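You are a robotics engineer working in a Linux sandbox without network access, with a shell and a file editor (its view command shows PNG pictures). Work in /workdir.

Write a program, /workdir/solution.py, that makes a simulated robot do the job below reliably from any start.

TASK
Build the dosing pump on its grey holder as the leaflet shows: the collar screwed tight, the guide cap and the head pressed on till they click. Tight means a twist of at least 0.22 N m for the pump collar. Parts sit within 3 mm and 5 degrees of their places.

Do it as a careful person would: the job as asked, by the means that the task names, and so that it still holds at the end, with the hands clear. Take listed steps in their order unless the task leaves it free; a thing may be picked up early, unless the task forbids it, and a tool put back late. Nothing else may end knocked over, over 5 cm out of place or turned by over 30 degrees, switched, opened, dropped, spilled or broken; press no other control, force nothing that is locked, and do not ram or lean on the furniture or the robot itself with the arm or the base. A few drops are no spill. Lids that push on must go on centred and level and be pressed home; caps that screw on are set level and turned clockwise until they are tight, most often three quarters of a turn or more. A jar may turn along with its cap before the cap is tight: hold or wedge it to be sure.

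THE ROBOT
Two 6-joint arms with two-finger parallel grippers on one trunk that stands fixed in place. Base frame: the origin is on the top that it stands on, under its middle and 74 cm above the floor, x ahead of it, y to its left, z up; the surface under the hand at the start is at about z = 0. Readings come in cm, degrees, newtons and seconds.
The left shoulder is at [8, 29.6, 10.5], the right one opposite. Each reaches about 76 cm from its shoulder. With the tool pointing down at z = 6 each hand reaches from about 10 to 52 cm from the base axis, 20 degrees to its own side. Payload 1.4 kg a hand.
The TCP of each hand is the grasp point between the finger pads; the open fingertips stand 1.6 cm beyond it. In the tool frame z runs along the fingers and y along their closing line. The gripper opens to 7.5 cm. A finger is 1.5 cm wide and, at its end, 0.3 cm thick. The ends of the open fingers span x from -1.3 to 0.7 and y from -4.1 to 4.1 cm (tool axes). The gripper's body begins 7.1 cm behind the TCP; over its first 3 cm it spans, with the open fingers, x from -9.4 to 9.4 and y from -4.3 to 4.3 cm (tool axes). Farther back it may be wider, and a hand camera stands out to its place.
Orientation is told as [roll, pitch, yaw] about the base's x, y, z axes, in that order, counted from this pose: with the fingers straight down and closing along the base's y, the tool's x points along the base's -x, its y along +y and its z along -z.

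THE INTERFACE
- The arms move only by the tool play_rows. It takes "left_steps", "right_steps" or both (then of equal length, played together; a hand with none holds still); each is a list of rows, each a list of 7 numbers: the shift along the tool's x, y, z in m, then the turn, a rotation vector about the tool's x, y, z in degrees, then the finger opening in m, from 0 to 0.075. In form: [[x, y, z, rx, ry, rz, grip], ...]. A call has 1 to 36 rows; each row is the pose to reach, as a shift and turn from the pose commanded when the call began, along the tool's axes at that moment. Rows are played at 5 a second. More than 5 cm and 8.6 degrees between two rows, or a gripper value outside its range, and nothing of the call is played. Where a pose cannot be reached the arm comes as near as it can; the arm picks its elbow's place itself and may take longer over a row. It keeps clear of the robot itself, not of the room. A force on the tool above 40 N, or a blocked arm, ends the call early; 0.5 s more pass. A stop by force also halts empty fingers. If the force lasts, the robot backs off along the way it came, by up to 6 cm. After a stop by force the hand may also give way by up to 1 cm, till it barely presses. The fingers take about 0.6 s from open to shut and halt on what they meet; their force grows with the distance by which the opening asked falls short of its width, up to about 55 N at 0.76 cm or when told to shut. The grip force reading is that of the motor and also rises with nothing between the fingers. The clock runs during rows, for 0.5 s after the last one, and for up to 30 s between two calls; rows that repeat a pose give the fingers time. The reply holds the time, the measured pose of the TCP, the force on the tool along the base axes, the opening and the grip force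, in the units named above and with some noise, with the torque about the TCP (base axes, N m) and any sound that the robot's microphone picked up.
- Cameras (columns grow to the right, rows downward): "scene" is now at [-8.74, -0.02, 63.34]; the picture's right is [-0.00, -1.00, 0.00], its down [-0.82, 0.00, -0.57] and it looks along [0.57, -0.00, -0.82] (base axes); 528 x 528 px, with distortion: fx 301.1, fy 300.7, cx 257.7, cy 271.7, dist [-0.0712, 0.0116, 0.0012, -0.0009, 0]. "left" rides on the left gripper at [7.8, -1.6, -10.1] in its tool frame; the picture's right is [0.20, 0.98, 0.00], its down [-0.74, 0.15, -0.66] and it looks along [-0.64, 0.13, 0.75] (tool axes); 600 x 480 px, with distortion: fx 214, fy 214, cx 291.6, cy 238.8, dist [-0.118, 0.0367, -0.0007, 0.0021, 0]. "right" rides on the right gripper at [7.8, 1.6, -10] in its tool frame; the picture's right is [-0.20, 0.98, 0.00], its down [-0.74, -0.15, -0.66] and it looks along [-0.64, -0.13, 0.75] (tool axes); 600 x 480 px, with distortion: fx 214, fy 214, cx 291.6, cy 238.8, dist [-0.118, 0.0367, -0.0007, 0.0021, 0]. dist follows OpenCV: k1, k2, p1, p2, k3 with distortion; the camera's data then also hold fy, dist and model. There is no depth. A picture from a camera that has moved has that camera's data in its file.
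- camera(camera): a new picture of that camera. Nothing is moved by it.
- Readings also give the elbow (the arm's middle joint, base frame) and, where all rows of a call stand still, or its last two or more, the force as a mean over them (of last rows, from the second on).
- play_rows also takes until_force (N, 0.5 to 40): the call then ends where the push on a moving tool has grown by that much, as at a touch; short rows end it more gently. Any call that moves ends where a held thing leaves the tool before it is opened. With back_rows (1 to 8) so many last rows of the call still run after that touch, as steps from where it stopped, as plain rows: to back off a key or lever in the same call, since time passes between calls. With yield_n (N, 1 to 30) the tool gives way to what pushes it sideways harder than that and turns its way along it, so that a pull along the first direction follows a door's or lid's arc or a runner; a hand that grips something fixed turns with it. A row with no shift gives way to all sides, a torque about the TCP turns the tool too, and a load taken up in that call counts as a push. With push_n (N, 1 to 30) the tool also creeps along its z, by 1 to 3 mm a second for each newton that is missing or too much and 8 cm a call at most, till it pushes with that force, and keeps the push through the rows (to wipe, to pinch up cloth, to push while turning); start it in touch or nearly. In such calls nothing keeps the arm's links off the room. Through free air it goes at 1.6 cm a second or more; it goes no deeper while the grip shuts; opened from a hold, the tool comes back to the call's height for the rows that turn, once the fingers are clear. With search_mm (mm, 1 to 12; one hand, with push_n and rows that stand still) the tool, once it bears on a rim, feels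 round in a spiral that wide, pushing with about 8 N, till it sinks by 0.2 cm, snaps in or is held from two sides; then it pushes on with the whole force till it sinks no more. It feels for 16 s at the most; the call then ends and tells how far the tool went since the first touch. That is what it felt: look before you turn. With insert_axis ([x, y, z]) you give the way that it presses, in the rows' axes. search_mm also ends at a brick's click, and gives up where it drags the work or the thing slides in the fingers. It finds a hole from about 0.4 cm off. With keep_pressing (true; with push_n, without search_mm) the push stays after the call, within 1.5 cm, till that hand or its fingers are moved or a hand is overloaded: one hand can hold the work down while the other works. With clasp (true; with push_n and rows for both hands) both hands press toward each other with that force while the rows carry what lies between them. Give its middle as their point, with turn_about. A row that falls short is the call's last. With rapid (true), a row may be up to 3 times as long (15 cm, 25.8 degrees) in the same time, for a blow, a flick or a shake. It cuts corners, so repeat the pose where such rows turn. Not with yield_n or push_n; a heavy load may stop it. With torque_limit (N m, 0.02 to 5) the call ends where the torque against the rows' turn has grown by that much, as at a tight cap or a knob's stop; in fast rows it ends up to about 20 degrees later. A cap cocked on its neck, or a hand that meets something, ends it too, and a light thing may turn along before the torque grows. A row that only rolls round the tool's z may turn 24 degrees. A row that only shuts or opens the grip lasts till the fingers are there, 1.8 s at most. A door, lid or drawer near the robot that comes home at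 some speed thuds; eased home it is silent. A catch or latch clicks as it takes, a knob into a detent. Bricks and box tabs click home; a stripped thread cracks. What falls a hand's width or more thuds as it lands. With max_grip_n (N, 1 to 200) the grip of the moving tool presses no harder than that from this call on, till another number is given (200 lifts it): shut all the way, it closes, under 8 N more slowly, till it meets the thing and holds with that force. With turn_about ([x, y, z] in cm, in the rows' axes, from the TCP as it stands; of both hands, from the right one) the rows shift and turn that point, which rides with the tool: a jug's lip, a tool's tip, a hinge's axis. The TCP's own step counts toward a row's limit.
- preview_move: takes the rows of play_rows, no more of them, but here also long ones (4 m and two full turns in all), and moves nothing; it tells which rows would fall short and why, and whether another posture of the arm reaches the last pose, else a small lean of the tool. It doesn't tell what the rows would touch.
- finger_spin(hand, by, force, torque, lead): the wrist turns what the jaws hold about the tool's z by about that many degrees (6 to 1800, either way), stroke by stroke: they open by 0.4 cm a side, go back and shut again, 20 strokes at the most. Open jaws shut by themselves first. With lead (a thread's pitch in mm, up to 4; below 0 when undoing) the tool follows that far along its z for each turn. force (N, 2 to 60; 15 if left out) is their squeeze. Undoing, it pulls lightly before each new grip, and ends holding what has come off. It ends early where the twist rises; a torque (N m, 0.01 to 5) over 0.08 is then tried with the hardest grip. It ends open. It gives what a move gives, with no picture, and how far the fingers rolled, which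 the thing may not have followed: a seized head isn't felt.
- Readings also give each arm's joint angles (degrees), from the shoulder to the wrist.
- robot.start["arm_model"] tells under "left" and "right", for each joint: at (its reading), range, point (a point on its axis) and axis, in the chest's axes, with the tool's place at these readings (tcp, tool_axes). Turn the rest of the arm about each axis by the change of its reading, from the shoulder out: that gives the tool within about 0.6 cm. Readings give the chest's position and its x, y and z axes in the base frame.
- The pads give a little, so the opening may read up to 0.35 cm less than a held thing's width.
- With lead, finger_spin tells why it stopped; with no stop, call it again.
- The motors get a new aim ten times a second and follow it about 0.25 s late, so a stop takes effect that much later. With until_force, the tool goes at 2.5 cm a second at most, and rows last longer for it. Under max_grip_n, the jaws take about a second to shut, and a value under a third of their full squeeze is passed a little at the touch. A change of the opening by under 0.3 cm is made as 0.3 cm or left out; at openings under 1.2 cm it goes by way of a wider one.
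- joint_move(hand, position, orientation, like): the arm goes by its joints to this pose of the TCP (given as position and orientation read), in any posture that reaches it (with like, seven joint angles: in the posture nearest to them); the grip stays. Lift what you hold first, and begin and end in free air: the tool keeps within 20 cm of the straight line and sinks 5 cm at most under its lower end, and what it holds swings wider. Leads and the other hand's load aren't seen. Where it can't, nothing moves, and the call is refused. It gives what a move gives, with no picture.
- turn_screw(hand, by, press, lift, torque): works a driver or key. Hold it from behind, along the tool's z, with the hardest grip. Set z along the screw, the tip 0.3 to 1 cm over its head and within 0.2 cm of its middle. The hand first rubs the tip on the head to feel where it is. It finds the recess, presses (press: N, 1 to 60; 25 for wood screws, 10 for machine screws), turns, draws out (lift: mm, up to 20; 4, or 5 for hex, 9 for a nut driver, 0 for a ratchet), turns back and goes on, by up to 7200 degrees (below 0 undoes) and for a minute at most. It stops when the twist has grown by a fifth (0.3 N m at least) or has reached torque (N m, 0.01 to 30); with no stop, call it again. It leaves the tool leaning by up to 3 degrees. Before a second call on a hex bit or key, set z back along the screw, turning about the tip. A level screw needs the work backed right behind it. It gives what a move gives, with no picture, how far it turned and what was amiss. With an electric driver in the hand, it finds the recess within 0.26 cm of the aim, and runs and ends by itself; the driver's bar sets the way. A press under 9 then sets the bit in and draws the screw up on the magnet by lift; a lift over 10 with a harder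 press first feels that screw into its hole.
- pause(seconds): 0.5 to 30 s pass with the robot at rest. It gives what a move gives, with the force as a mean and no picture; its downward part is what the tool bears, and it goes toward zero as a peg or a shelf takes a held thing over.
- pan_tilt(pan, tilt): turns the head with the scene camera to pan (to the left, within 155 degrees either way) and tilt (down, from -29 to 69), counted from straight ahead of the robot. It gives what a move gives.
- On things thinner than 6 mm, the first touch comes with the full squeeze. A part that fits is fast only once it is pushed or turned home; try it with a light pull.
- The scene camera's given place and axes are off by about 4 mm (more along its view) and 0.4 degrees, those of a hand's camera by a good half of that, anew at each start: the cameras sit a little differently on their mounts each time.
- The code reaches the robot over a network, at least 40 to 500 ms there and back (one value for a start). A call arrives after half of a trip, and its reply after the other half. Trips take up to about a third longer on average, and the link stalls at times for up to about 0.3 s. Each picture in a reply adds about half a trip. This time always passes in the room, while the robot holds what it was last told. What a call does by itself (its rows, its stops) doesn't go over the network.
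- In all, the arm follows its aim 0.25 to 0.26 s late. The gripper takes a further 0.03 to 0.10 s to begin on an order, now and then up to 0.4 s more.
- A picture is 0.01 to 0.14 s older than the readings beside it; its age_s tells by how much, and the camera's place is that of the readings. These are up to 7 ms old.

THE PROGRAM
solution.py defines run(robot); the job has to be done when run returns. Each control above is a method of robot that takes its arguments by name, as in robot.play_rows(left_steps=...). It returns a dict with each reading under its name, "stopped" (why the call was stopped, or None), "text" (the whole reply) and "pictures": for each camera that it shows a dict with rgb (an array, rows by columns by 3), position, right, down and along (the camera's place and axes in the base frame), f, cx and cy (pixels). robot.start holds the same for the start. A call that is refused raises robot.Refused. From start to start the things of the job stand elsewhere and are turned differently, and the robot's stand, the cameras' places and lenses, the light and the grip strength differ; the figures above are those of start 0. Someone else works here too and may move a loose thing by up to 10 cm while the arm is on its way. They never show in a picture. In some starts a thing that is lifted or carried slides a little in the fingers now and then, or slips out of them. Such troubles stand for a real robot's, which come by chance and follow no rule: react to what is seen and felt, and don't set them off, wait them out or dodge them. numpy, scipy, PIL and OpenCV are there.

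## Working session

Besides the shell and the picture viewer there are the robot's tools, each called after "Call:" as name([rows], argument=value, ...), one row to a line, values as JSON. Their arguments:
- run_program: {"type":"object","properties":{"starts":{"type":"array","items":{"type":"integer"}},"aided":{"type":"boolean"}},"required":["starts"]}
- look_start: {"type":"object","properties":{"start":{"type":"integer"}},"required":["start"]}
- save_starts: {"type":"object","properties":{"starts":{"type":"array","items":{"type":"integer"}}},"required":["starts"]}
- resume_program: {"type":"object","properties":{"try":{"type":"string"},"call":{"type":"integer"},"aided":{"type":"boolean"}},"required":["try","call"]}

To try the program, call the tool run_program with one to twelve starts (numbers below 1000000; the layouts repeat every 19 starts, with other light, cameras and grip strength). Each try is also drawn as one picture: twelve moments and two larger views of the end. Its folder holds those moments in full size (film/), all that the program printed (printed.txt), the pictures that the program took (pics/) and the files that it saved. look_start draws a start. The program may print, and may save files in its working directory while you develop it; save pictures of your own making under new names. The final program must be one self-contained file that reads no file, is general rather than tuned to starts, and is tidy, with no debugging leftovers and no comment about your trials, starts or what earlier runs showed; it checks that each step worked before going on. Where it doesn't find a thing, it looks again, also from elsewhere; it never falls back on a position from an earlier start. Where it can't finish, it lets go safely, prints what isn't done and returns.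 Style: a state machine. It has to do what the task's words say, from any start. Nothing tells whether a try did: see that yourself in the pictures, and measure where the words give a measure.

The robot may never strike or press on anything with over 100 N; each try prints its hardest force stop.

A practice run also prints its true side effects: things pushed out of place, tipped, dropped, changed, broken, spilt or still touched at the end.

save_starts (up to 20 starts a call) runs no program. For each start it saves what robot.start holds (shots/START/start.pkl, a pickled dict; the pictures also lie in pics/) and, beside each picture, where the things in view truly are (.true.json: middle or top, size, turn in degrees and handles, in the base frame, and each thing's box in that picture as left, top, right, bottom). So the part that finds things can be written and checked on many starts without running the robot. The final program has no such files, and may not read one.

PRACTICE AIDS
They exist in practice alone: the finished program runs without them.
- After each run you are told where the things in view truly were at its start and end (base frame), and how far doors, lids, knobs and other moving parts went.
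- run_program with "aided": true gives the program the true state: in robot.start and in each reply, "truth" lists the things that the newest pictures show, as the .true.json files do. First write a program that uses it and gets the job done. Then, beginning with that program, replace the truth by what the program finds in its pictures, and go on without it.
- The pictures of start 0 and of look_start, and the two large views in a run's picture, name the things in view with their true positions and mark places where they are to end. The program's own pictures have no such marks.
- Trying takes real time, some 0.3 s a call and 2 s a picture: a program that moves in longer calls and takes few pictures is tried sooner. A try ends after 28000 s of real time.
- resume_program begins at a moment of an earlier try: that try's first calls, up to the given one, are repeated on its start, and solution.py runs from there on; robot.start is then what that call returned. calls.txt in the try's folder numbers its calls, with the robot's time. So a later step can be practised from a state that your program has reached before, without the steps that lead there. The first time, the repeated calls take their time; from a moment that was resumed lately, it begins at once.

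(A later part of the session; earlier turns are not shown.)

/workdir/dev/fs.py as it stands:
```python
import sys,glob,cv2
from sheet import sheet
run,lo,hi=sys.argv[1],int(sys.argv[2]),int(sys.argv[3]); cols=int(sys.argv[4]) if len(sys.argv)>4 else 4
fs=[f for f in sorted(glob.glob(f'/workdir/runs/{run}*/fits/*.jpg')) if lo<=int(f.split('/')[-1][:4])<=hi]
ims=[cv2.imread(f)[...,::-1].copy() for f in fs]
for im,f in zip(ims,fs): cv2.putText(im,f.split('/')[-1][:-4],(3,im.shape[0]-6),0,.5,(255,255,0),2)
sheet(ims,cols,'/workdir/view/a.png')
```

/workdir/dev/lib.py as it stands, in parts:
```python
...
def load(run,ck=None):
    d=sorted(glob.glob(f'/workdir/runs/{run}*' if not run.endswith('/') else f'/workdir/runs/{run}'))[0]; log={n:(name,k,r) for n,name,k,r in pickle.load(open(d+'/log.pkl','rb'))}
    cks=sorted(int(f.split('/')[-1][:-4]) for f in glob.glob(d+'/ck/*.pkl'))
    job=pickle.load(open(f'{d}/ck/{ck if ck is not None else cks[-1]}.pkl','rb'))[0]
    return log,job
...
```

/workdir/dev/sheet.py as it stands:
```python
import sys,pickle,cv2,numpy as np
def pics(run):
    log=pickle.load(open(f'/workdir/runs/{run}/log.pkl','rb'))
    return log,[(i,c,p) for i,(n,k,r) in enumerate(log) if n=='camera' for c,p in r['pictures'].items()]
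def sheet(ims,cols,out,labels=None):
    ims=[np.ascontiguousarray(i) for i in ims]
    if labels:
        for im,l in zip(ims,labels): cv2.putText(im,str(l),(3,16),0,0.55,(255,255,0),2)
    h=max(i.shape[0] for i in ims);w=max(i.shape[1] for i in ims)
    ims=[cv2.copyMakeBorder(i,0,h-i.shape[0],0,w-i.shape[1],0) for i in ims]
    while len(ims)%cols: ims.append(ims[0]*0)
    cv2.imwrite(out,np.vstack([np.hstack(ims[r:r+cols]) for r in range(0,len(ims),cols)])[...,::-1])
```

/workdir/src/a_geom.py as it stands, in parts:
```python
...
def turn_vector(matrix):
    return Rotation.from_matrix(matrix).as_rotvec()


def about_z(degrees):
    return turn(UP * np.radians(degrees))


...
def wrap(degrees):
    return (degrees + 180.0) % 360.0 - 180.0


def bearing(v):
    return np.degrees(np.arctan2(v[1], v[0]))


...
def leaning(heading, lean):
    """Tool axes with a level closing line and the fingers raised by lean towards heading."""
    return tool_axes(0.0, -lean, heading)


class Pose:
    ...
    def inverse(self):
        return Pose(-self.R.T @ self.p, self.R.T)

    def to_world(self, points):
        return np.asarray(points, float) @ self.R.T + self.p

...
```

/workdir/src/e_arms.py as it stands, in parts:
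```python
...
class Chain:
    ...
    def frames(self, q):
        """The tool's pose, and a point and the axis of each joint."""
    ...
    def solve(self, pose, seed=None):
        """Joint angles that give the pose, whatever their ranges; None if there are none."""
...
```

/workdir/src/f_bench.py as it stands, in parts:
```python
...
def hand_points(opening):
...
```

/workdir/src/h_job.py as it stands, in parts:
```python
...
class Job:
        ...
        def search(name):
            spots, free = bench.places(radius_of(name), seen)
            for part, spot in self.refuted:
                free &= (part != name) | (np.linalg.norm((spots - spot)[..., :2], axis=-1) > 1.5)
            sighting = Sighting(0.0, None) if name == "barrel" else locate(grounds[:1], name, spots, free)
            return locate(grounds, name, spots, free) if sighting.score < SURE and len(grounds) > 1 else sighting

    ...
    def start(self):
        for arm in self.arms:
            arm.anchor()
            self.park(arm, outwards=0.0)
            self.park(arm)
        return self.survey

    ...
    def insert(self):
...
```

```bash
cd /workdir/runs; grep -n -m1 -A34 'approach_cap' 023_start1/out.txt | cut -c1-190; for s in 0 1 13; do echo; grep -E '^  (built|scan|grasp)' 023_start$s/out.txt | cut -c1-170 | grep -v 'scan 1' | head -18; done
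```

```text
302:== 339 t=538.2 cpu=97 approach_cap
303-   [340 play_rows] None ["right hand out of reach, approached as far as the arm can: row 12 (row 12: the arm would meet the robot's body; short by 1.4 cm and 3.0 degrees)"]
304-  grasp right [51.94 22.    6.4   0.  ] radial 43
305-== 341 t=544.0 cpu=97 pick_cap
306-  part [ 17.35 -15.3    0.  ] sup 0.89 toolerr [ 2.63 -1.57  7.5 ] true [17.3, -16.0, 1.0] tilt 0 z [0.0, 2.0]
307-   [343 play_rows] None ["right hand out of reach, approached as far as the arm can: row 1 (row 1: the arm would meet the robot's body; short by 0.6 cm and 1.0 degrees)"]
308-     slide err [ 2.52 -1.63  5.39]
309-  part [ 17.28 -15.31   0.  ] sup 0.89 toolerr [ 2.55 -1.65  7.38] true [17.3, -16.0, 1.0] tilt 0 z [0.0, 2.0]
310-   [346 play_rows] None ["right hand out of reach, approached as far as the arm can: row 1 (row 1: the arm would meet the robot's body; short by 0.8 cm and 1.0 degrees)"]
311-     slide err [ 2.54 -1.65  6.68]
312-  part [ 17.27 -15.34   0.  ] sup 0.89 toolerr [ 2.54 -1.66  7.37] true [17.3, -16.0, 1.0] tilt 0 z [0.0, 2.0]
313-   [349 play_rows] None ["right hand out of reach, approached as far as the arm can: row 1 (row 1: the arm would meet the robot's body; short by 0.9 cm and 1.0 degrees)"]
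314-     slide err [ 2.54 -1.66  7.36]
315-     nudge err [ 0.15 -0.06]
316-     nudge err [0.04 0.02]
317-  part [ 17.29 -15.3    0.  ] sup 0.90 toolerr [0.09 0.09 7.6 ] true [17.3, -16.0, 1.0] tilt 0 z [0.0, 2.0]
318-  grip (0, 40) 0.0 44.0
319-     slide err [ 0.05 -0.05 -0.57]
320-pick (cap): the fingers have not got it
321-== 355 t=561.5 cpu=99 recover_cap
322-  grip (6.4,) 6.39 0.1
323-== 356 t=562.9 cpu=99 find_cap
324-  scan 1 head(35,-16)87 cap(18,-15)95
325-== 358 t=566.3 cpu=101 approach_cap
326-   [359 play_rows] None ["right hand out of reach, approached as far as the arm can: row 12 (row 12: the arm would meet the robot's body; short by 1.7 cm and 4.0 degrees)"]
327-  grasp right [51.94 22.    6.4   0.  ] radial 42
328-== 360 t=572.1 cpu=101 pick_cap
329-  part [ 17.35 -15.28   0.  ] sup 0.90 toolerr [ 2.77 -1.52  7.22] true [17.3, -16.0, 1.0] tilt 0 z [0.0, 2.0]
330-   [362 play_rows] None ["right hand out of reach, approached as far as the arm can: row 1 (row 1: the arm would meet the robot's body; short by 0.9 cm and 1.0 degrees)"]
331-     slide err [ 2.74 -1.5   5.22]
332-  part [ 17.3  -15.28   0.  ] sup 0.91 toolerr [ 2.76 -1.54  7.22] true [17.3, -16.0, 1.0] tilt 0 z [0.0, 2.0]
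333-   [365 play_rows] None ["right hand out of reach, approached as far as the arm can: row 1 (row 1: the arm would meet the robot's body; short by 0.9 cm and 1.0 degrees)"]
334-     slide err [ 2.75 -1.55  6.52]
335-  part [ 17.27 -15.28   0.  ] sup 0.89 toolerr [ 2.76 -1.55  7.21] true [17.3, -16.0, 1.0] tilt 0 z [0.0, 2.0]
336-   [368 play_rows] None ["right hand out of reach, approached as far as the arm can: row 1 (row 1: the arm would meet the robot's body; short by 1.0 cm and 1.0 degrees)"]

  scan 9 cap(23,-10)93 cage(39,6)93 head(45,-14)88 coll(31,-24)82 pist(38,-18)89 gask(38,12)89 ball(33,7)84 spri(45,2)76 barr(32,24)83
  grasp left [-88.85  22.     1.4   -2.15] radial -27
  built gasket [-0.04  0.1   7.91] tilt 0.5 yaw 43.5 true [33.0, 0.1, 8.2] tilt 0 z [8.0, 8.4]
  grasp left [-13.24  22.     5.72   0.  ] radial -13
  built barrel [ 0.03 -0.05  1.74] tilt 0.8 yaw -34.2 true [33.0, -0.1, 6.0] tilt 0 z [1.8, 10.2]
  grasp left [-85.01  32.     3.8    0.  ] radial -39
  built barrel [ 0.03 -0.05  1.74] tilt 0.8 yaw -34.2 true [33.0, 0.0, 6.0] tilt 0 z [1.8, 10.2]
  grasp left [-110.44   22.      5.15    0.  ] radial -35
  built barrel [ 0.03 -0.05  1.74] tilt 0.8 yaw -34.2 true [32.9, 0.0, 6.0] tilt 0 z [1.8, 10.2]
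  grasp left [-35.18  22.     4.8    0.  ] radial -35
  built barrel [ 0.03 -0.05  1.74] tilt 0.8 yaw -34.2 true [32.9, 0.0, 6.0] tilt 0 z [1.8, 10.2]
  grasp right [20.92 22.    3.5   0.  ] radial 21
  built piston [0.  0.  8.2] tilt 0.0 yaw 25.1 true [33.0, 0.0, 11.6] tilt 1 z [7.8, 15.4]
  grasp right [13.35 22.    7.5   0.  ] radial 13
  built collar [0.02 0.06 7.56] tilt 0.6 yaw 35.7 true [33.0, 0.0, 8.8] tilt 0 z [7.7, 9.8]
  grasp right [49.96 22.    6.4   0.  ] radial 50
  built cap [-0.08  0.05  9.18] tilt 0.5 yaw -2.7 true [32.9, 0.0, 10.3] tilt 0 z [9.3, 11.3]
  grasp right [37.89 22.    6.16  0.  ] radial 23

  scan 9 cap(18,-15)95 cage(28,20)94 head(35,-16)87 coll(18,-7)80 pist(36,22)83 gask(39,14)79 spri(40,-26)73 barr(18,2)74 ball(41,1)62
  grasp left [-86.3   12.     1.4   -2.15] radial -24
  built gasket [-0.02  0.1   7.99] tilt 0.2 yaw 40.1 true [33.0, 0.1, 8.2] tilt 0 z [8.0, 8.4]
  grasp left [-67.11  22.     5.72   0.  ] radial -67
  built barrel [0.01 0.03 1.85] tilt 0.2 yaw 17.4 true [33.0, 0.0, 6.0] tilt 0 z [1.8, 10.2]
  grasp left [-84.69  22.     3.8    0.  ] radial -39
  built barrel [0.01 0.03 1.85] tilt 0.2 yaw 17.4 true [32.9, 0.0, 6.0] tilt 0 z [1.8, 10.2]
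  grasp left [-24.45  22.     5.15   0.  ] radial -24
  built barrel [0.01 0.03 1.85] tilt 0.2 yaw 17.4 true [32.9, 0.0, 6.0] tilt 0 z [1.8, 10.2]
  grasp right [ 6.05 22.    4.8   0.  ] radial 7
  built barrel [0.01 0.03 1.85] tilt 0.2 yaw 17.4 true [32.9, 0.0, 6.0] tilt 0 z [1.8, 10.2]
  grasp left [-15.13  22.     3.5    0.  ] radial -15
  built piston [-0.02  0.09  7.98] tilt 1.0 yaw -31.8 true [33.0, 0.1, 11.6] tilt 1 z [7.8, 15.4]
  grasp right [61.9 22.   7.5  0. ] radial 62
  built collar [0.06 0.03 7.65] tilt 0.6 yaw -17.5 true [33.0, 0.0, 8.8] tilt 0 z [7.7, 9.8]
  grasp right [51.94 22.    6.4   0.  ] radial 43
  grasp right [51.94 22.    6.4   0.  ] radial 42
  grasp right [51.94 22.    6.4   0.  ] radial 43

  scan 9 cap(32,-28)95 cage(32,22)91 head(25,-16)91 coll(44,-11)85 gask(38,12)86 pist(40,-26)84 spri(23,-4)81 barr(46,2)55 ball(32,20)52
  grasp left [-88.81  22.     1.4    2.15] radial -30
  built gasket [0.02 0.03 7.99] tilt 0.2 yaw 36.6 true [33.0, 0.0, 8.2] tilt 0 z [8.0, 8.4]
  grasp left [-34.34  22.     5.72   0.  ] radial -35
  built barrel [-0.1   0.06  1.86] tilt 0.5 yaw -4.0 true [32.9, 0.0, 6.0] tilt 0 z [1.8, 10.2]
  grasp left [-81.5  12.    3.8   0. ] radial -21
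  built barrel [-0.1   0.06  1.86] tilt 0.5 yaw -4.0 true [32.9, 0.0, 6.0] tilt 0 z [1.8, 10.2]
  grasp left [-9.02 22.    5.15  0.  ] radial -9
  built barrel [-0.1   0.06  1.86] tilt 0.5 yaw -4.0 true [32.9, 0.1, 6.0] tilt 0 z [1.8, 10.2]
  grasp right [56.92 22.    4.8   0.  ] radial 57
  built barrel [-0.1   0.06  1.86] tilt 0.5 yaw -4.0 true [32.9, 0.0, 6.0] tilt 0 z [1.8, 10.2]
  grasp right [ 6.12 22.    3.5   0.  ] radial 6
  built piston [ 0.03 -0.04  8.01] tilt 1.6 yaw 41.6 true [33.0, -0.1, 11.6] tilt 1 z [7.8, 15.4]
  grasp right [26.32 22.    7.5   0.  ] radial 26
  built collar [0.   0.02 7.66] tilt 0.5 yaw 19.5 true [33.0, 0.0, 8.8] tilt 0 z [7.7, 9.8]
  grasp right [ 5.27 22.    6.4   0.  ] radial 5
  built cap [-0.    0.02  9.29] tilt 0.1 yaw 39.1 true [33.0, 0.0, 10.3] tilt 0 z [9.3, 11.3]
  grasp right [111.1   22.     6.16   0.  ] radial 35
```

View /workdir/runs/023_start0/film.png

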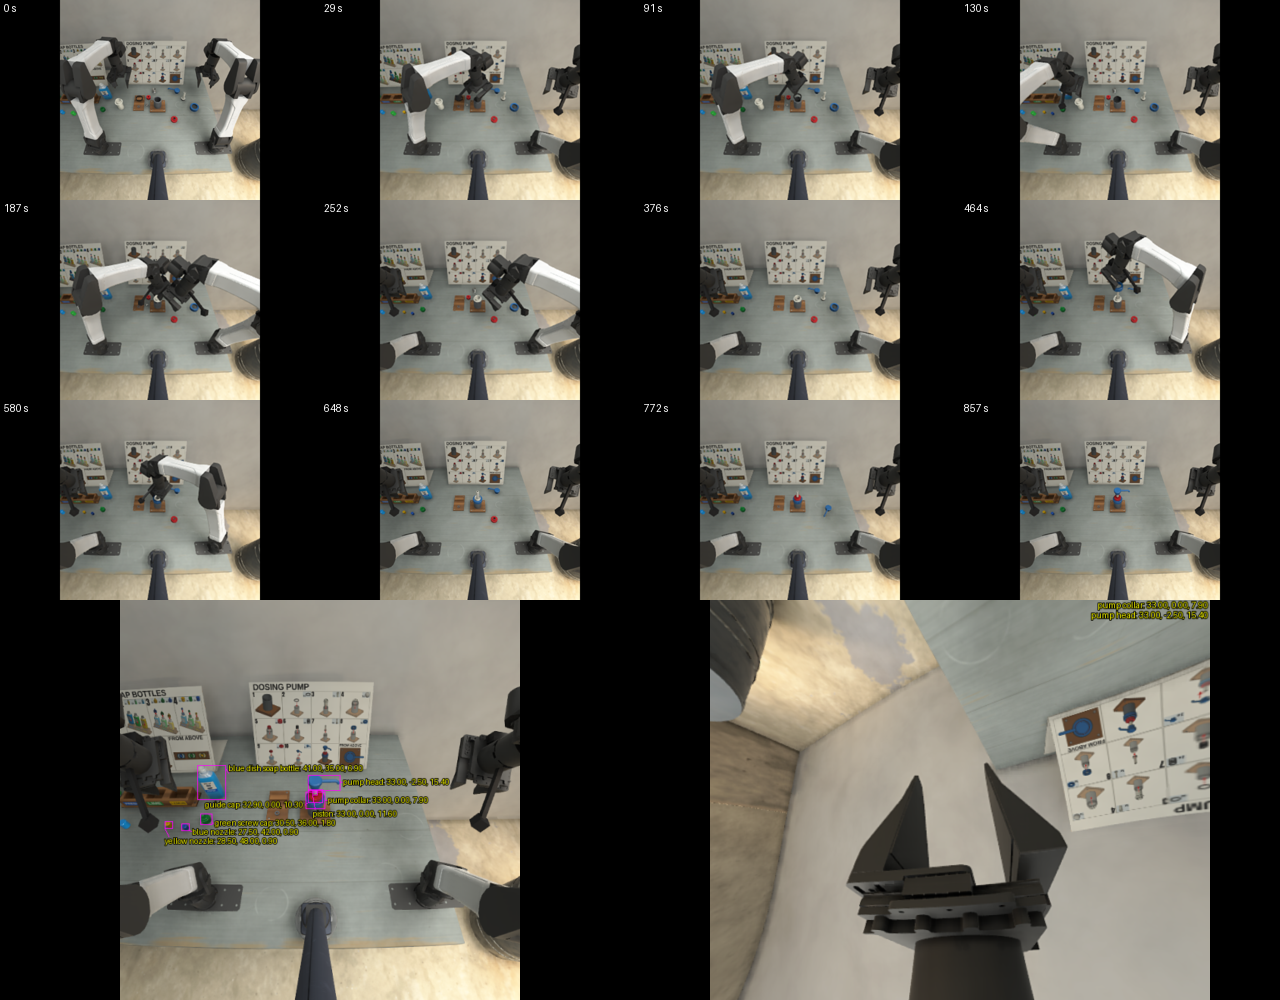

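```bash
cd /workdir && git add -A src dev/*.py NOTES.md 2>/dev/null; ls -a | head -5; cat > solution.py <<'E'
import sys,re
sys.path.insert(0,'/workdir/dev')
from harness import *
def run(robot):
    job=lib.Job(robot); job.start(); out=[]
    for a in job.arms[1:]:
        sh=a.chain.points[0]*[1,1,0]
        def probe(poses):
            rows=[np.r_[s.p/100,np.degrees(turn_vector(s.R)),.06].tolist() for s in [a.command.inverse()*p for p in poses]]
            r=robot.preview_move(**{a.hand+'_steps':rows}); return r['text']
        for h,rs in((30,np.arange(30,7,-1.)),):
          for z in(1,6,12):
            for lean in(2,12,22,32):
                for sw in(0,45,90,-60):
                    P=[Pose(sh+about_z(h)@[r,0,z],leaning(h+sw,lean)) for r in rs]
                    out.append((a.hand,P,probe(P)))
        for h in(55,70,85,100):
          for z in(1,8):
            for lean,sw in((2,0),(22,0),(40,0),(22,60),(22,-60),(12,90)):
                    P=[Pose(sh+about_z(hh)@[r,0,z],leaning(hh+sw,lean)) for r in [30 if h<80 else 22] for hh in np.arange(40,h+.1,2.5)]
                    out.append((a.hand,P,probe(P)))
    pickle.dump((out,job.arms[1].chain),open('probe.pkl','wb')); print(out[8][2][:700])
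E
```

```text
.
..
NOTES.md
dev
pics
```

Call:
run_program(starts=[1])

```text
start 1: the program ran to its end; ended at 18 s after 102 calls; force stops 0; side effects: none; picture: runs/024_start1/film.png
truly, at the start (base frame, cm): gasket middle [39.6, 12.5, 1.9], turned -92.0 degrees; pump barrel middle [18.1, 0.9, 4.2], turned -112.0 degrees; valve ball middle [41.6, 0.0, 0.8], turned 138.0 degrees; ball cage middle [27.9, 19.2, 0.9], turned -38.0 degrees; pump spring middle [39.7, -27.2, 1.5], turned -90.0 degrees; piston middle [35.3, 21.1, 3.8], turned 69.0 degrees; pump collar middle [18.4, -7.7, 1.1], turned -86.0 degrees; guide cap middle [17.3, -16.0, 1.0], turned 149.0 degrees; pump head middle [35.4, -14.2, 1.5], turned 70.0 degrees; blue dish soap bottle middle [41.0, 35.0, 6.9], turned -83.0 degrees; green screw cap middle [30.5, 36.0, 1.8], turned -90.0 degrees; blue nozzle middle [27.5, 42.0, 0.9], turned -90.0 degrees; leaflet middle [61.2, -12.0, 13.3], turned -91.0 degrees; yellow nozzle middle [28.5, 48.0, 0.9], turned -90.0 degrees; green dust cover middle [27.5, 55.0, 1.3], turned -90.0 degrees; leaflet middle [61.9, 59.0, 13.3], turned -90.0 degrees
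truly, at the end (base frame, cm): gasket middle [39.6, 12.5, 1.9], turned -92.0 degrees; pump barrel middle [18.1, 0.9, 4.2], turned -112.0 degrees; valve ball middle [41.6, 0.0, 0.8], turned 138.0 degrees; ball cage middle [27.9, 19.2, 0.9], turned -38.0 degrees; pump spring middle [39.7, -27.2, 1.5], turned -90.0 degrees; piston middle [35.3, 21.1, 3.8], turned 69.0 degrees; pump collar middle [18.4, -7.7, 1.1], turned -86.0 degrees; guide cap middle [17.3, -16.0, 1.0], turned 149.0 degrees; pump head middle [35.4, -14.2, 1.5], turned 70.0 degrees; green screw cap middle [30.5, 36.0, 1.8], turned -90.0 degrees; blue nozzle middle [27.5, 42.0, 0.9], turned -90.0 degrees; blue dish soap bottle middle [41.0, 35.0, 6.9], turned -83.0 degrees; yellow nozzle middle [28.5, 48.0, 0.9], turned -90.0 degrees; green dust cover middle [27.5, 55.0, 1.3], turned -90.0 degrees
right hand would fall short: row 12, 13, 14, 15, 16, 17, 18, 19, 20, 21, 22, 23 (row 12: the arm would meet the robot's body; short by 0.8 cm and 0.0 degrees; no clear posture reaches the last pose from here)
```

```bash
cd /workdir/dev && cat > t17.py <<'E'
from lib import *
import re
out,ch=pickle.load(open('/workdir/runs/024_start1/probe.pkl','rb'))
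sh=ch.points[0]*[1,1,0]; print(ch.points.round(1).tolist())
CAM=np.array([7.8,1.6,-10]); hp=hand_points(6.)
for h,P,t in out:
    m=re.search(r'\(row (\d+): ([^;]*);',t)
    if not m: k=len(P)-1; why='ok'
    else: k=int(m.group(1))-1; why=m.group(2)[-16:]
    p=P[k]; d=p.p-sh; q=ch.solve(p); J=ch.frames(q)[1] if q is not None else None
    W=p.to_world(hp); c=p.to_world(CAM)
    seg=lambda X,a,b:np.linalg.norm(X-a-np.clip((X-a)@(b-a)/((b-a)@(b-a)),0,1)[...,None]*(b-a),axis=-1).min()
    if why!='ok' or P[0].p[0]!=P[-1].p[0] and abs(bearing(P[0].p-sh)-bearing(P[-1].p-sh))>20:
        print(f"r{np.hypot(*d[:2]):3.0f} h{bearing(d):4.0f} z{p.p[2]:3.0f} lean{np.degrees(np.arccos(-p.R[2,2])):3.0f} sw{wrap(bearing(-p.R[:,0])-bearing(d)):4.0f} {why:16} base body {seg(W,sh,sh+UP*10.5):4.1f} cam {seg(c,sh,sh+UP*10.5):4.1f}"+(f" upper {seg(W,J[1],J[2]):4.1f} {seg(c,J[1],J[2]):4.1f}" if J is not None else '')+f" mast {np.hypot(*W[:,:2].T).min():4.1f} {np.hypot(*c[:2]):4.1f}"+(f" J4 {q[3]:.0f}" if q is not None and 'body' not in why else ''))
E
python t17.py
```

```text
[[6.0, -30.0, 6.4], [8.0, -30.0, 10.5], [19.3, -29.9, 34.4], [44.4, -29.7, 36.7], [48.2, -29.6, 29.3], [44.2, -29.6, 25.8]]
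r 16 h  30 z  1 lean  2 sw   0 the robot's body base body  6.3 cam  8.0 upper  4.3  6.1 mast 24.2 27.5
r 12 h  30 z  1 lean  2 sw  45 the robot's body base body  4.2 cam  6.9 upper  3.2  5.9 mast 19.4 33.9
r 13 h  30 z  1 lean  2 sw  90 the robot's body base body  7.7 cam 14.0 upper  6.3 12.9 mast 19.8 37.2
r 11 h  30 z  1 lean  2 sw -60 the robot's body base body  5.2 cam 11.4 upper  3.8 10.5 mast 18.3 21.2
r 18 h  30 z  1 lean 12 sw   0 the robot's body base body  6.3 cam  8.4 upper  4.4  6.6 mast 24.4 27.4
r 12 h  30 z  1 lean 12 sw  45 the robot's body base body  4.2 cam  7.0 upper  3.0  6.3 mast 20.2 35.2
r 13 h  30 z  1 lean 12 sw  90 the robot's body base body  7.7 cam 15.0 upper  6.1 13.7 mast 21.2 38.7
r 12 h  30 z  1 lean 12 sw -60 the robot's body base body  6.1 cam 12.6 upper  4.5 11.5 mast 16.5 19.8
r 19 h  30 z  1 lean 22 sw   0 the robot's body base body  5.5 cam  8.2 upper  3.7  7.0 mast 24.4 27.4
r 12 h  30 z  1 lean 22 sw  45 the robot's body base body  4.2 cam  7.3 upper  3.0  7.2 mast 21.0 36.2
r 12 h  30 z  1 lean 22 sw  90 the robot's body base body  6.7 cam 15.1 upper  5.1 13.9 mast 22.8 40.0
r 12 h  30 z  1 lean 22 sw -60 the robot's body base body  5.7 cam 13.0 upper  4.3 12.0 mast 15.1 18.8
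r 20 h  30 z  1 lean 32 sw   0 the robot's body base body  5.2 cam  8.2 upper  4.7  8.1 mast 24.4 27.4
r 12 h  30 z  1 lean 32 sw  45 the robot's body base body  4.2 cam  7.7 upper  2.5  8.3 mast 22.1 37.0
r 12 h  30 z  1 lean 32 sw  90 the robot's body base body  6.7 cam 15.8 upper  5.1 15.0 mast 24.5 40.9
r 12 h  30 z  1 lean 32 sw -60 the robot's body base body  5.3 cam 13.4 upper  4.3 12.8 mast 14.0 18.0
r 14 h  30 z  6 lean  2 sw   0 the robot's body base body  5.0 cam  8.0 upper  3.1  5.7 mast 23.9 27.7
r 10 h  30 z  6 lean  2 sw  45 the robot's body base body  3.7 cam  7.6 upper  2.4  5.9 mast 19.0 34.3
r 12 h  30 z  6 lean  2 sw  90 the robot's body base body  6.8 cam 14.2 upper  5.0 13.2 mast 19.8 37.1
r 11 h  30 z  6 lean  2 sw -60 the robot's body base body  5.8 cam 12.6 upper  4.3 11.5 mast 18.3 21.2
r 17 h  30 z  6 lean 12 sw   0 the robot's body base body  6.4 cam  8.3 upper  4.4  6.5 mast 24.2 27.5
r 11 h  30 z  6 lean 12 sw  45 the robot's body base body  3.7 cam  7.4 upper  2.6  6.5 mast 20.0 35.4
r 12 h  30 z  6 lean 12 sw  90 the robot's body base body  6.9 cam 14.7 upper  4.9 13.5 mast 21.3 38.7
r 12 h  30 z  6 lean 12 sw -60 the robot's body base body  6.3 cam 13.1 upper  4.6 12.0 mast 16.5 19.8
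r 19 h  30 z  6 lean 22 sw   0 the robot's body base body  6.7 cam  8.4 upper  4.8  6.5 mast 24.4 27.4
r 12 h  30 z  6 lean 22 sw  45 the robot's body base body  4.2 cam  7.6 upper  2.7  6.7 mast 21.0 36.2
r 12 h  30 z  6 lean 22 sw  90 the robot's body base body  6.9 cam 15.2 upper  4.9 13.7 mast 22.8 40.0
r 12 h  30 z  6 lean 22 sw -60 the robot's body base body  5.9 cam 13.1 upper  4.0 11.7 mast 15.1 18.8
r 21 h  30 z  6 lean 32 sw   0 the robot's body base body  6.4 cam  9.2 upper  4.5  7.3 mast 24.6 27.4
r 13 h  30 z  6 lean 32 sw  45 the robot's body base body  4.9 cam  8.1 upper  3.4  6.8 mast 22.2 36.8
r 12 h  30 z  6 lean 32 sw  90 the robot's body base body  6.9 cam 15.8 upper  5.1 14.0 mast 24.5 40.9
r 13 h  30 z  6 lean 32 sw -60 the robot's body base body  6.4 cam 14.0 upper  4.5 12.3 mast 14.0 17.9
r  8 h  30 z 12 lean  2 sw   0 the robot's body base body  8.0 cam 11.3 upper  2.0  5.0 mast 23.7 29.1
r  9 h  30 z 12 lean  2 sw  45 the robot's body base body  6.5 cam 12.3 upper  3.9  7.5 mast 18.9 34.5
r 10 h  30 z 12 lean  2 sw  90 the robot's body base body  6.7 cam 16.2 upper  4.9 14.0 mast 19.9 37.2
r 10 h  30 z 12 lean  2 sw -60 the robot's body base body  6.9 cam 15.5 upper  4.9 12.9 mast 18.3 21.3
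r  9 h  30 z 12 lean 12 sw   0 the robot's body base body  6.8 cam  9.8 upper  1.9  4.9 mast 23.7 29.3
r  9 h  30 z 12 lean 12 sw  45 the robot's body base body  6.5 cam 11.3 upper  4.3  8.0 mast 19.8 35.8
r 10 h  30 z 12 lean 12 sw  90 the robot's body base body  6.7 cam 16.1 upper  4.7 14.7 mast 21.3 38.7
r 10 h  30 z 12 lean 12 sw -60 the robot's body base body  6.9 cam 14.9 upper  5.0 13.3 mast 16.7 20.0
r 12 h  30 z 12 lean 22 sw   0 the robot's body base body  4.7 cam  8.1 upper  2.5  5.3 mast 23.7 28.8
r  8 h  30 z 12 lean 22 sw  45 the robot's body base body  5.5 cam 10.3 upper  4.2  8.5 mast 20.9 37.2
r 12 h  30 z 12 lean 22 sw  90 at the shoulder) base body  8.6 cam 17.0 upper  6.7 15.6 mast 22.8 40.0 J4 89
r  9 h  30 z 12 lean 22 sw -60 the robot's body base body  5.8 cam 13.9 upper  4.2 12.8 mast 15.6 19.3
r 17 h  30 z 12 lean 32 sw   0 the robot's body base body  5.9 cam  7.9 upper  4.2  6.5 mast 23.8 27.8
r  8 h  30 z 12 lean 32 sw  45 at the shoulder) base body  5.2 cam  9.5 upper  4.1  8.6 mast 22.2 38.0 J4 93
r 15 h  30 z 12 lean 32 sw  90 at the shoulder) base body 11.4 cam 18.9 upper  9.5 17.1 mast 24.5 41.1 J4 89
r 10 h  30 z 12 lean 32 sw -60 at the shoulder) base body  6.3 cam 13.7 upper  4.9 12.2 mast 14.4 18.4 J4 90
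r 30 h  70 z  1 lean  2 sw   0 ok               base body 20.3 cam 21.9 upper 16.2 18.8 mast 11.0 14.9 J4 50
r 30 h  70 z  1 lean 22 sw   0 ok               base body 16.4 cam 19.1 upper 14.5 17.4 mast 10.6 16.0 J4 26
r 30 h  70 z  1 lean 40 sw   0 ok               base body 14.5 cam 17.7 upper 13.7 17.1 mast 10.6 16.7 J4 2
r 30 h  70 z  1 lean 22 sw  60 ok               base body 21.7 cam 24.7 upper 19.9 23.0 mast  8.2 24.8 J4 39
r 30 h  70 z  1 lean 22 sw -60 the robot's body base body 21.7 cam 27.9 upper 19.9 26.2 mast  2.1  5.6
r 30 h  70 z  1 lean 12 sw  90 ok               base body 24.7 cam 30.0 upper 22.5 27.9 mast  8.2 25.7 J4 51
r 30 h  70 z  8 lean  2 sw   0 ok               base body 20.8 cam 23.1 upper 15.0 17.5 mast 11.0 14.9 J4 65
r 30 h  70 z  8 lean 22 sw   0 ok               base body 17.5 cam 19.5 upper 14.8 17.3 mast 10.6 16.0 J4 43
r 30 h  70 z  8 lean 40 sw   0 ok               base body 14.5 cam 17.7 upper 12.6 15.7 mast 10.6 16.7 J4 22
r 30 h  70 z  8 lean 22 sw  60 ok               base body 22.0 cam 25.0 upper 19.7 22.7 mast  8.2 24.8 J4 56
r 30 h  70 z  8 lean 22 sw -60 ok               base body 22.0 cam 28.1 upper 19.7 25.8 mast  2.1  5.6 J4 56
r 30 h  70 z  8 lean 12 sw  90 ok               base body 25.0 cam 30.5 upper 22.0 27.4 mast  8.2 25.7 J4 66
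r 22 h  82 z  1 lean  2 sw   0 the robot's body base body 12.3 cam 13.9 upper 10.0 11.9 mast  4.6 17.2
r 22 h  40 z  1 lean 22 sw   0 the robot's body base body  8.5 cam 11.1 upper  6.5  9.7 mast 21.9 25.5
r 22 h  40 z  1 lean 40 sw   0 the robot's body base body  6.5 cam  9.7 upper  7.2 10.4 mast 21.6 25.8
r 22 h  85 z  1 lean 22 sw  60 ok               base body 14.8 cam 17.5 upper 12.9 16.0 mast  5.0 22.4 J4 40
r 22 h  85 z  1 lean 22 sw -60 the robot's body base body 14.8 cam 20.7 upper 12.9 19.1 mast  5.4 11.6
r 22 h  75 z  1 lean 12 sw  90 the robot's body base body 16.7 cam 22.6 upper 14.9 20.9 mast  5.8 24.3
r 22 h  85 z  8 lean  2 sw   0 ok               base body 13.1 cam 15.7 upper 10.6 12.3 mast  3.3 17.0 J4 63
r 22 h  85 z  8 lean 22 sw   0 ok               base body 10.1 cam 11.8 upper  8.3  9.9 mast  3.5 19.6 J4 47
r 22 h  40 z  8 lean 40 sw   0 the robot's body base body  6.7 cam  9.7 upper  4.7  7.8 mast 21.6 25.8
r 22 h  85 z  8 lean 22 sw  60 ok               base body 14.8 cam 17.9 upper 13.0 16.1 mast  5.0 22.4 J4 58
r 22 h  85 z  8 lean 22 sw -60 ok               base body 14.8 cam 21.0 upper 13.0 19.2 mast  5.4 11.6 J4 59
r 22 h  75 z  8 lean 12 sw  90 the robot's body base body 17.0 cam 23.3 upper 15.1 21.5 mast  5.8 24.3
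r 22 h  82 z  1 lean  2 sw   0 the robot's body base body 12.3 cam 13.9 upper 10.0 11.9 mast  4.6 17.2
r 22 h  40 z  1 lean 22 sw   0 the robot's body base body  8.5 cam 11.1 upper  6.5  9.7 mast 21.9 25.5
r 22 h  40 z  1 lean 40 sw   0 the robot's body base body  6.5 cam  9.7 upper  7.2 10.4 mast 21.6 25.8
r 22 h  90 z  1 lean 22 sw  60 the robot's body base body 14.8 cam 17.5 upper 12.9 16.0 mast  3.1 20.9
r 22 h  85 z  1 lean 22 sw -60 the robot's body base body 14.8 cam 20.7 upper 12.9 19.1 mast  5.4 11.6
r 22 h  75 z  1 lean 12 sw  90 the robot's body base body 16.7 cam 22.6 upper 14.9 20.9 mast  5.8 24.3
r 22 h  90 z  8 lean  2 sw   0 the robot's body base body 13.1 cam 15.7 upper 10.6 12.3 mast  0.7 16.7
r 22 h  95 z  8 lean 22 sw   0 the robot's body base body 10.1 cam 11.8 upper  8.3  9.9 mast  2.2 19.5
r 22 h  40 z  8 lean 40 sw   0 the robot's body base body  6.7 cam  9.7 upper  4.7  7.8 mast 21.6 25.8
r 22 h  98 z  8 lean 22 sw  60 the robot's body base body 14.8 cam 17.9 upper 13.0 16.1 mast  1.1 18.8
r 22 h 100 z  8 lean 22 sw -60 the robot's body base body 14.8 cam 21.0 upper 13.0 19.2 mast  2.5 15.9
r 22 h  75 z  8 lean 12 sw  90 the robot's body base body 17.0 cam 23.3 upper 15.1 21.5 mast  5.8 24.3
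```

```bash
cd /workdir/dev && cat > rep.py <<'E'
import re,sys,glob,collections
"""compact per-part report of runs"""
for d in sorted(sum((glob.glob(f'/workdir/runs/{a}*') for a in sys.argv[1].split(',')),[])):
    rows=collections.OrderedDict(); part=state=None
    for l in open(d+'/out.txt'):
        m=re.match(r'== (\d+) t=\S+ cpu=\S+ (\w+)_(\w*)',l)
        if m: state,part=m.group(2),m.group(3); r=rows.setdefault(part,dict(n=m.group(1),sup=[],held=[],x=[])); continue
        if l.startswith('  part'): r['sup'].append(re.search(r'sup (\S+)',l).group(1)[2:])
        elif l.startswith('  grasp'): m=re.match(r'  grasp (\w)\w+ \[\s*(\S+)\s+(\S+).*radial (\S+)',l); r['x'].append(f'{m.group(1)}{float(m.group(2))-float(m.group(4)):.0f}/{float(m.group(3)):.0f}')
        elif l.startswith('  held'):
            m=re.match(r'  held \[(.*?)\] tilt (\S+) yaw (\S+) sup \[(.*?)\].* o (\S+)',l); p=[float(x) for x in m.group(1).split()]; t=re.search(r'tilt (\d+) z \[(\S+),',l)
            r['held'].append((p,m.group(2),'/'.join(f'{float(x)*100:.0f}' for x in m.group(4).split()),m.group(5),t and t.groups()))
        elif l.startswith('  built') and l.split()[1]==part: r['x'].append(re.sub(r'\s+',' ',re.sub(r'true \[.*?\]|yaw \S+','',l.split(part)[1])).strip())
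        elif l.startswith('   load'): r['load']=l.split()[1]
        elif l.startswith('   stroke'): r['tw']=' '.join(l.split()[2:6])
        elif l[0] not in ' =' or l.startswith('   ['): r['x'].append(l.strip()[:60] if 'heard' not in l else 'snap')
    print(d.split('/')[-1])
    for part,r in rows.items():
        if not r['held'] and not r['x'] or len(sys.argv)>2 and part not in sys.argv[2:]: continue
        h=r['held']; e=h[-1] if h else None
        print(f" {r['n']:>3} {part[:4]} {min(r['sup'] or ['-'])} o{h[0][3]} {len(h)}x {h[0][2]}>{e[2]} d{(e[0][0]**2+e[0][1]**2)**.5:.2f} z{e[0][2]:.2f} t{e[1]} T{e[4] and '/'.join(e[4])}" if h else f" {r['n']} {part}",r.get('load',''),r.get('tw',''),'|'.join(r['x'][:6]))
E
python rep.py 023
```

```text
023_start0
   0 gask 75 o0.58 5x 82/100>71/74 d0.07 z8.00 t0.4 T2/8.0   l-62/22|[-0.04 0.1 7.91] tilt 0.5 tilt 0 z [8.0, 8.4]
  59 barr 72 o3.46 8x 87/85>90/81 d0.03 z1.78 t0.6 T1/1.8   l-0/22|[ 0.03 -0.05 1.74] tilt 0.8 tilt 0 z [1.8, 10.2]
 105 ball 40 o1.48 4x 72/100>84/100 d0.07 z10.06 t0.8 T112/9.6   l-46/32
 133 cage 61 o2.86 5x 48/74>14/38 d0.16 z9.29 t0.2 T2/9.3   l-75/22
 164 spri 65 o2.55 5x 78/79>79/90 d0.13 z8.75 t0.3 T0/8.9   l-0/22
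 195 pist 87 o1.29 6x 89/90>86/100 d0.12 z7.98 t2.2 T2/7.8   r-0/22|[0. 0. 8.2] tilt 0.0 tilt 1 z [7.8, 15.4]
 232 coll 93 o5.62 8x 82/33>82/77 d0.01 z7.67 t1.4 T3/7.6  twist 0.24 free 0.12 r0/22|[0.02 0.06 7.56] tilt 0.6 tilt 0 z [7.7, 9.8]|[312 play_rows] stopped in row 13 (right hand): the torque g
 326 cap 87 o4.09 6x 89/58>80/29 d0.09 z9.20 t0.4 T0/9.3 -10.0  r-0/22|snap|[-0.08 0.05 9.18] tilt 0.5 tilt 0 z [9.3, 11.3]
 367 head 86 o3.89 6x 83/80>81/75 d0.14 z13.91 t0.9 T1/13.8 -16.0  r15/22|r-76/22|snap|[-0.12 0.04 13.89] tilt 0.8 tilt 1 z [13.9, 16.9]
023_start1
   0 gask 63 o0.62 5x 81/100>72/74 d0.08 z8.06 t1.1 T1/8.1   l-62/12|[-0.02 0.1 7.99] tilt 0.2 tilt 0 z [8.0, 8.4]
  60 barr 59 o3.5 5x 84/80>86/80 d0.05 z1.85 t0.2 T0/1.8   l-0/22|[0.01 0.03 1.85] tilt 0.2 tilt 0 z [1.8, 10.2]
  93 ball 61 o1.49 5x 72/100>71/82 d0.02 z10.01 t1.0 T2/10.0   l-46/22
 125 cage 89 o2.85 8x 53/76>23/57 d0.01 z9.43 t0.1 T0/9.4   l-0/22
 172 spri 62 o2.57 8x 51/50>88/78 d0.12 z8.35 t3.6 T3/9.0   r-1/22
 212 pist 91 o1.3 6x 84/94>88/0 d0.02 z8.06 t0.3 T0/8.0   l-0/22|[-0.02 0.09 7.98] tilt 1.0 tilt 1 z [7.8, 15.4]
 251 coll 87 o5.58 8x 91/44>87/83 d0.06 z8.16 t0.9 T1/8.2  twist 0.44 free 0.08 r-0/22|[0.06 0.03 7.65] tilt 0.6 tilt 0 z [7.7, 9.8]|[331 play_rows] stopped in row 11 (right hand): the torque g
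 337 cap   [340 play_rows] None ["right hand out of reach, approached a|r9/22|[343 play_rows] None ["right hand out of reach, approached a|[346 play_rows] None ["right hand out of reach, approached a|[349 play_rows] None ["right hand out of reach, approached a|pick (cap): the fingers have not got it
023_start13
   0 gask 82 o0.59 4x 86/94>63/71 d0.04 z8.23 t3.7 T1/8.4   l-59/22|[0.02 0.03 7.99] tilt 0.2 tilt 0 z [8.0, 8.4]
  56 barr 79 o3.5 6x 86/73>96/83 d0.09 z1.85 t0.4 T0/1.8   l1/22|[-0.1 0.06 1.86] tilt 0.5 tilt 0 z [1.8, 10.2]
  93 ball 36 o1.43 6x 65/0>87/93 d0.06 z10.14 t2.9 T143/9.7   l-60/12|[105 play_rows] stopped in row 1 (left hand): the held thing
 134 cage 89 o2.84 5x 49/69>17/50 d0.07 z9.21 t0.5 T1/9.1   l-0/22
 165 spri 55 o2.57 7x 67/56>84/67 d0.16 z8.63 t0.4 T4/8.6   r-0/22
 203 pist 89 o1.3 7x 92/93>71/0 d0.08 z8.06 t0.8 T2/7.8   r0/22|[ 0.03 -0.04 8.01] tilt 1.6 tilt 1 z [7.8, 15.4]
 247 coll 81 o5.63 6x 76/63>80/80 d0.04 z7.65 t0.7 T0/7.7  twist 0.46 free 0.07 r0/22|[0. 0.02 7.66] tilt 0.5 tilt 0 z [7.7, 9.8]|[322 play_rows] stopped in row 12 (right hand): the torque g
 328 cap 77 o4.09 9x 57/75>73/60 d0.01 z9.30 t0.6 T0/9.3 -13.0  r0/22|snap|[-0. 0.02 9.29] tilt 0.1 tilt 0 z [9.3, 11.3]
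 383 head 85 o3.85 6x 84/64>86/50 d0.12 z14.03 t1.6 T1/13.9 -22.0  r76/22|snap|[-0.05 -0.06 14.02] tilt 1.1 tilt 0 z [13.9, 16.9]
```

```bash
cd /workdir/runs && grep -E 'stroke|grip \(0, 14|torque' 023_start0/out.txt | cut -c1-150; grep -E 'stroke|grip \(0, 14' 023_start13/out.txt | tail -8| cut -c1-110; grep -A22 'pick_ball' 023_start13/out.txt | cut -c1-200 | head -24; cd ../dev; python fs.py 023_start13 97 104 4
```

```text
  grip (0, 14) 5.58 10.1
   stroke -83.9 twist 0.09 free 0.10 [-0.02  0.06  7.53] true [33.0, 0.0, 8.6] tilt 0 z [7.5, 9.6]
  grip (0, 14) 5.65 14.4
   stroke -84.0 twist 0.14 free 0.09 [-0.03  0.07  7.34] true [33.0, 0.0, 8.4] tilt 0 z [7.3, 9.4]
  grip (0, 14) 5.59 15.6
   stroke -84.1 twist 0.06 free 0.14 [-0.03  0.07  7.2 ] true [33.0, 0.0, 8.2] tilt 0 z [7.1, 9.2]
  grip (0, 14) 5.65 14.3
   stroke -83.8 twist 0.12 free 0.06 [-0.04  0.07  6.98] true [33.0, 0.0, 8.0] tilt 0 z [6.9, 9.1]
  grip (0, 14) 5.61 9.7
   [312 play_rows] stopped in row 13 (right hand): the torque grew by the amount asked; the commanded pose is now the measured one ['stopped in row 13
   stroke 27.6 twist 0.14 free 0.12 [-0.02  0.07  6.8 ] true [33.0, 0.0, 7.9] tilt 0 z [6.9, 9.0]
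   stroke 27.2 twist 0.23 free 0.12 [-0.02  0.07  6.8 ] true [33.0, 0.0, 7.9] tilt 0 z [6.9, 9.0]
   stroke 26.1 twist 0.35 free 0.12 [-0.02  0.07  6.8 ] true [33.0, 0.0, 7.9] tilt 0 z [6.9, 9.0]
   stroke 24.3 twist 0.38 free 0.12 [-0.02  0.07  6.8 ] true [33.0, 0.0, 7.9] tilt 0 z [6.9, 9.0]
   stroke 23.2 twist 0.44 free 0.12 [-0.02  0.07  6.8 ] true [33.0, 0.0, 7.9] tilt 0 z [6.9, 9.0]
   stroke 21.2 twist 0.37 free 0.12 [-0.02  0.07  6.8 ] true [33.0, 0.0, 7.9] tilt 0 z [6.9, 9.0]
   stroke 20.1 twist 0.40 free 0.12 [-0.02  0.07  6.8 ] true [33.0, 0.0, 7.9] tilt 0 z [6.9, 9.0]
   stroke 18.3 twist 0.37 free 0.12 [-0.02  0.07  6.8 ] true [33.0, 0.0, 7.9] tilt 0 z [6.9, 9.0]
   stroke 16.8 twist 0.40 free 0.12 [-0.02  0.07  6.8 ] true [33.0, 0.0, 7.9] tilt 0 z [6.9, 9.0]
   stroke 14.4 twist 0.25 free 0.12 [-0.02  0.07  6.8 ] true [33.0, 0.0, 7.9] tilt 0 z [6.9, 9.0]
   stroke 12.9 twist 0.24 free 0.12 [-0.02  0.07  6.8 ] true [33.0, 0.0, 7.9] tilt 0 z [6.9, 9.0]
  grip (0, 14) 5.63 10.9
   stroke -84.7 twist 0.06 free 0.09 [-0.06  0.02  7.28] true [33.0, 0.0, 8.2] tilt 0 z [7.1, 9.2]
  grip (0, 14) 5.63 10.6
   stroke -84.7 twist 0.07 free 0.06 [-0.06  0.03  7.1 ] true [33.0, 0.0, 8.0] tilt 0 z [6.9, 9.0]
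  grip (0, 14) 5.65 12.6
   stroke 28.7 twist 0.13 free 0.07 [-0.05  0.03  6.92] true [33.0, 0.0, 7.9] tilt 0 z [6.9, 9.0]
   stroke 28.3 twist 0.31 free 0.07 [-0.05  0.03  6.92] true [33.0, 0.0, 7.9] tilt 0 z [6.9, 9.0]
   stroke 27.7 twist 0.46 free 0.07 [-0.05  0.03  6.92] true [33.0, 0.0, 7.9] tilt 0 z [6.9, 9.0]
== 97 t=185.5 cpu=43 pick_ball
  part [32.28 20.28 -0.  ] sup 0.39 toolerr [ 0.53 -0.48  4.29] true [32.2, 19.6, 0.8] tilt 144 z [-0.4, 2.0]
     slide err [-0.06  0.01 -0.18]
  part [32.22 20.37 -0.  ] sup 0.36 toolerr [-0.05 -0.3   1.74] true [32.2, 19.6, 0.8] tilt 144 z [-0.4, 2.0]
     slide err [0.04 0.07 0.04]
  part [32.57 20.76  0.  ] sup 0.46 toolerr [-0.21 -0.41  0.69] true [32.2, 19.6, 0.8] tilt 144 z [-0.4, 2.0]
     slide err [ 0.   -0.05 -0.01]
  part [32.7  20.64 -0.  ] sup 0.54 toolerr [-0.04  0.06 -0.06] true [32.2, 19.6, 0.8] tilt 144 z [-0.4, 2.0]
   [105 play_rows] stopped in row 1 (left hand): the held thing left the tool; the commanded pose is now the measured one ['stopped in row 1 (left hand): the held thing left the tool; the commanded po
  grip (0, 15) 1.43 11.5
     slide err [ 0.09 -0.01  0.1 ]
== 107 t=197.8 cpu=44 carry_ball
== 109 t=204.8 cpu=44 align_ball
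  held [ 0.28 -0.24 12.94] tilt 0.2 yaw 34 sup [0.65 0.  ] in [ 0.12 -0.    1.85] o 1.43 F [-3.9, 4.3, -2.8] true [33.9, -0.9, 13.5] tilt 141 z [12.3, 14.7]
     slide err [ 0.03  0.03 -0.39]
  held [-0.03 -0.03 10.87] tilt 0.9 yaw 34 sup [0.67 0.  ] in [ 0.1  -0.09  1.87] o 1.43 F [3.8, -3.3, 2.5] true [33.6, -0.6, 11.5] tilt 142 z [10.3, 12.7]
     slide err [ 0.12  0.04 -0.16]
  held [ 0.03 -0.12 10.59] tilt 0.3 yaw 34 sup [0.89 0.  ] in [-0.02 -0.09  1.69] o 1.43 F [2.4, -3.6, 1.1] true [33.6, -0.6, 11.0] tilt 141 z [9.8, 12.2]
     nudge err [-0.04  0.07]
     nudge err [-0.04  0.04]
     nudge err [ 0.   -0.06]
     nudge err [ 0.04 -0.01]
  held [ 0.51 -0.58 10.28] tilt 1.1 yaw 34 sup [0.81 0.79] in [-0.65 -0.08  2.13] o 1.43 F [-0.6, 0.2, -0.8] true [33.6, -0.6, 11.0] tilt 141 z [9.8, 12.2]
```

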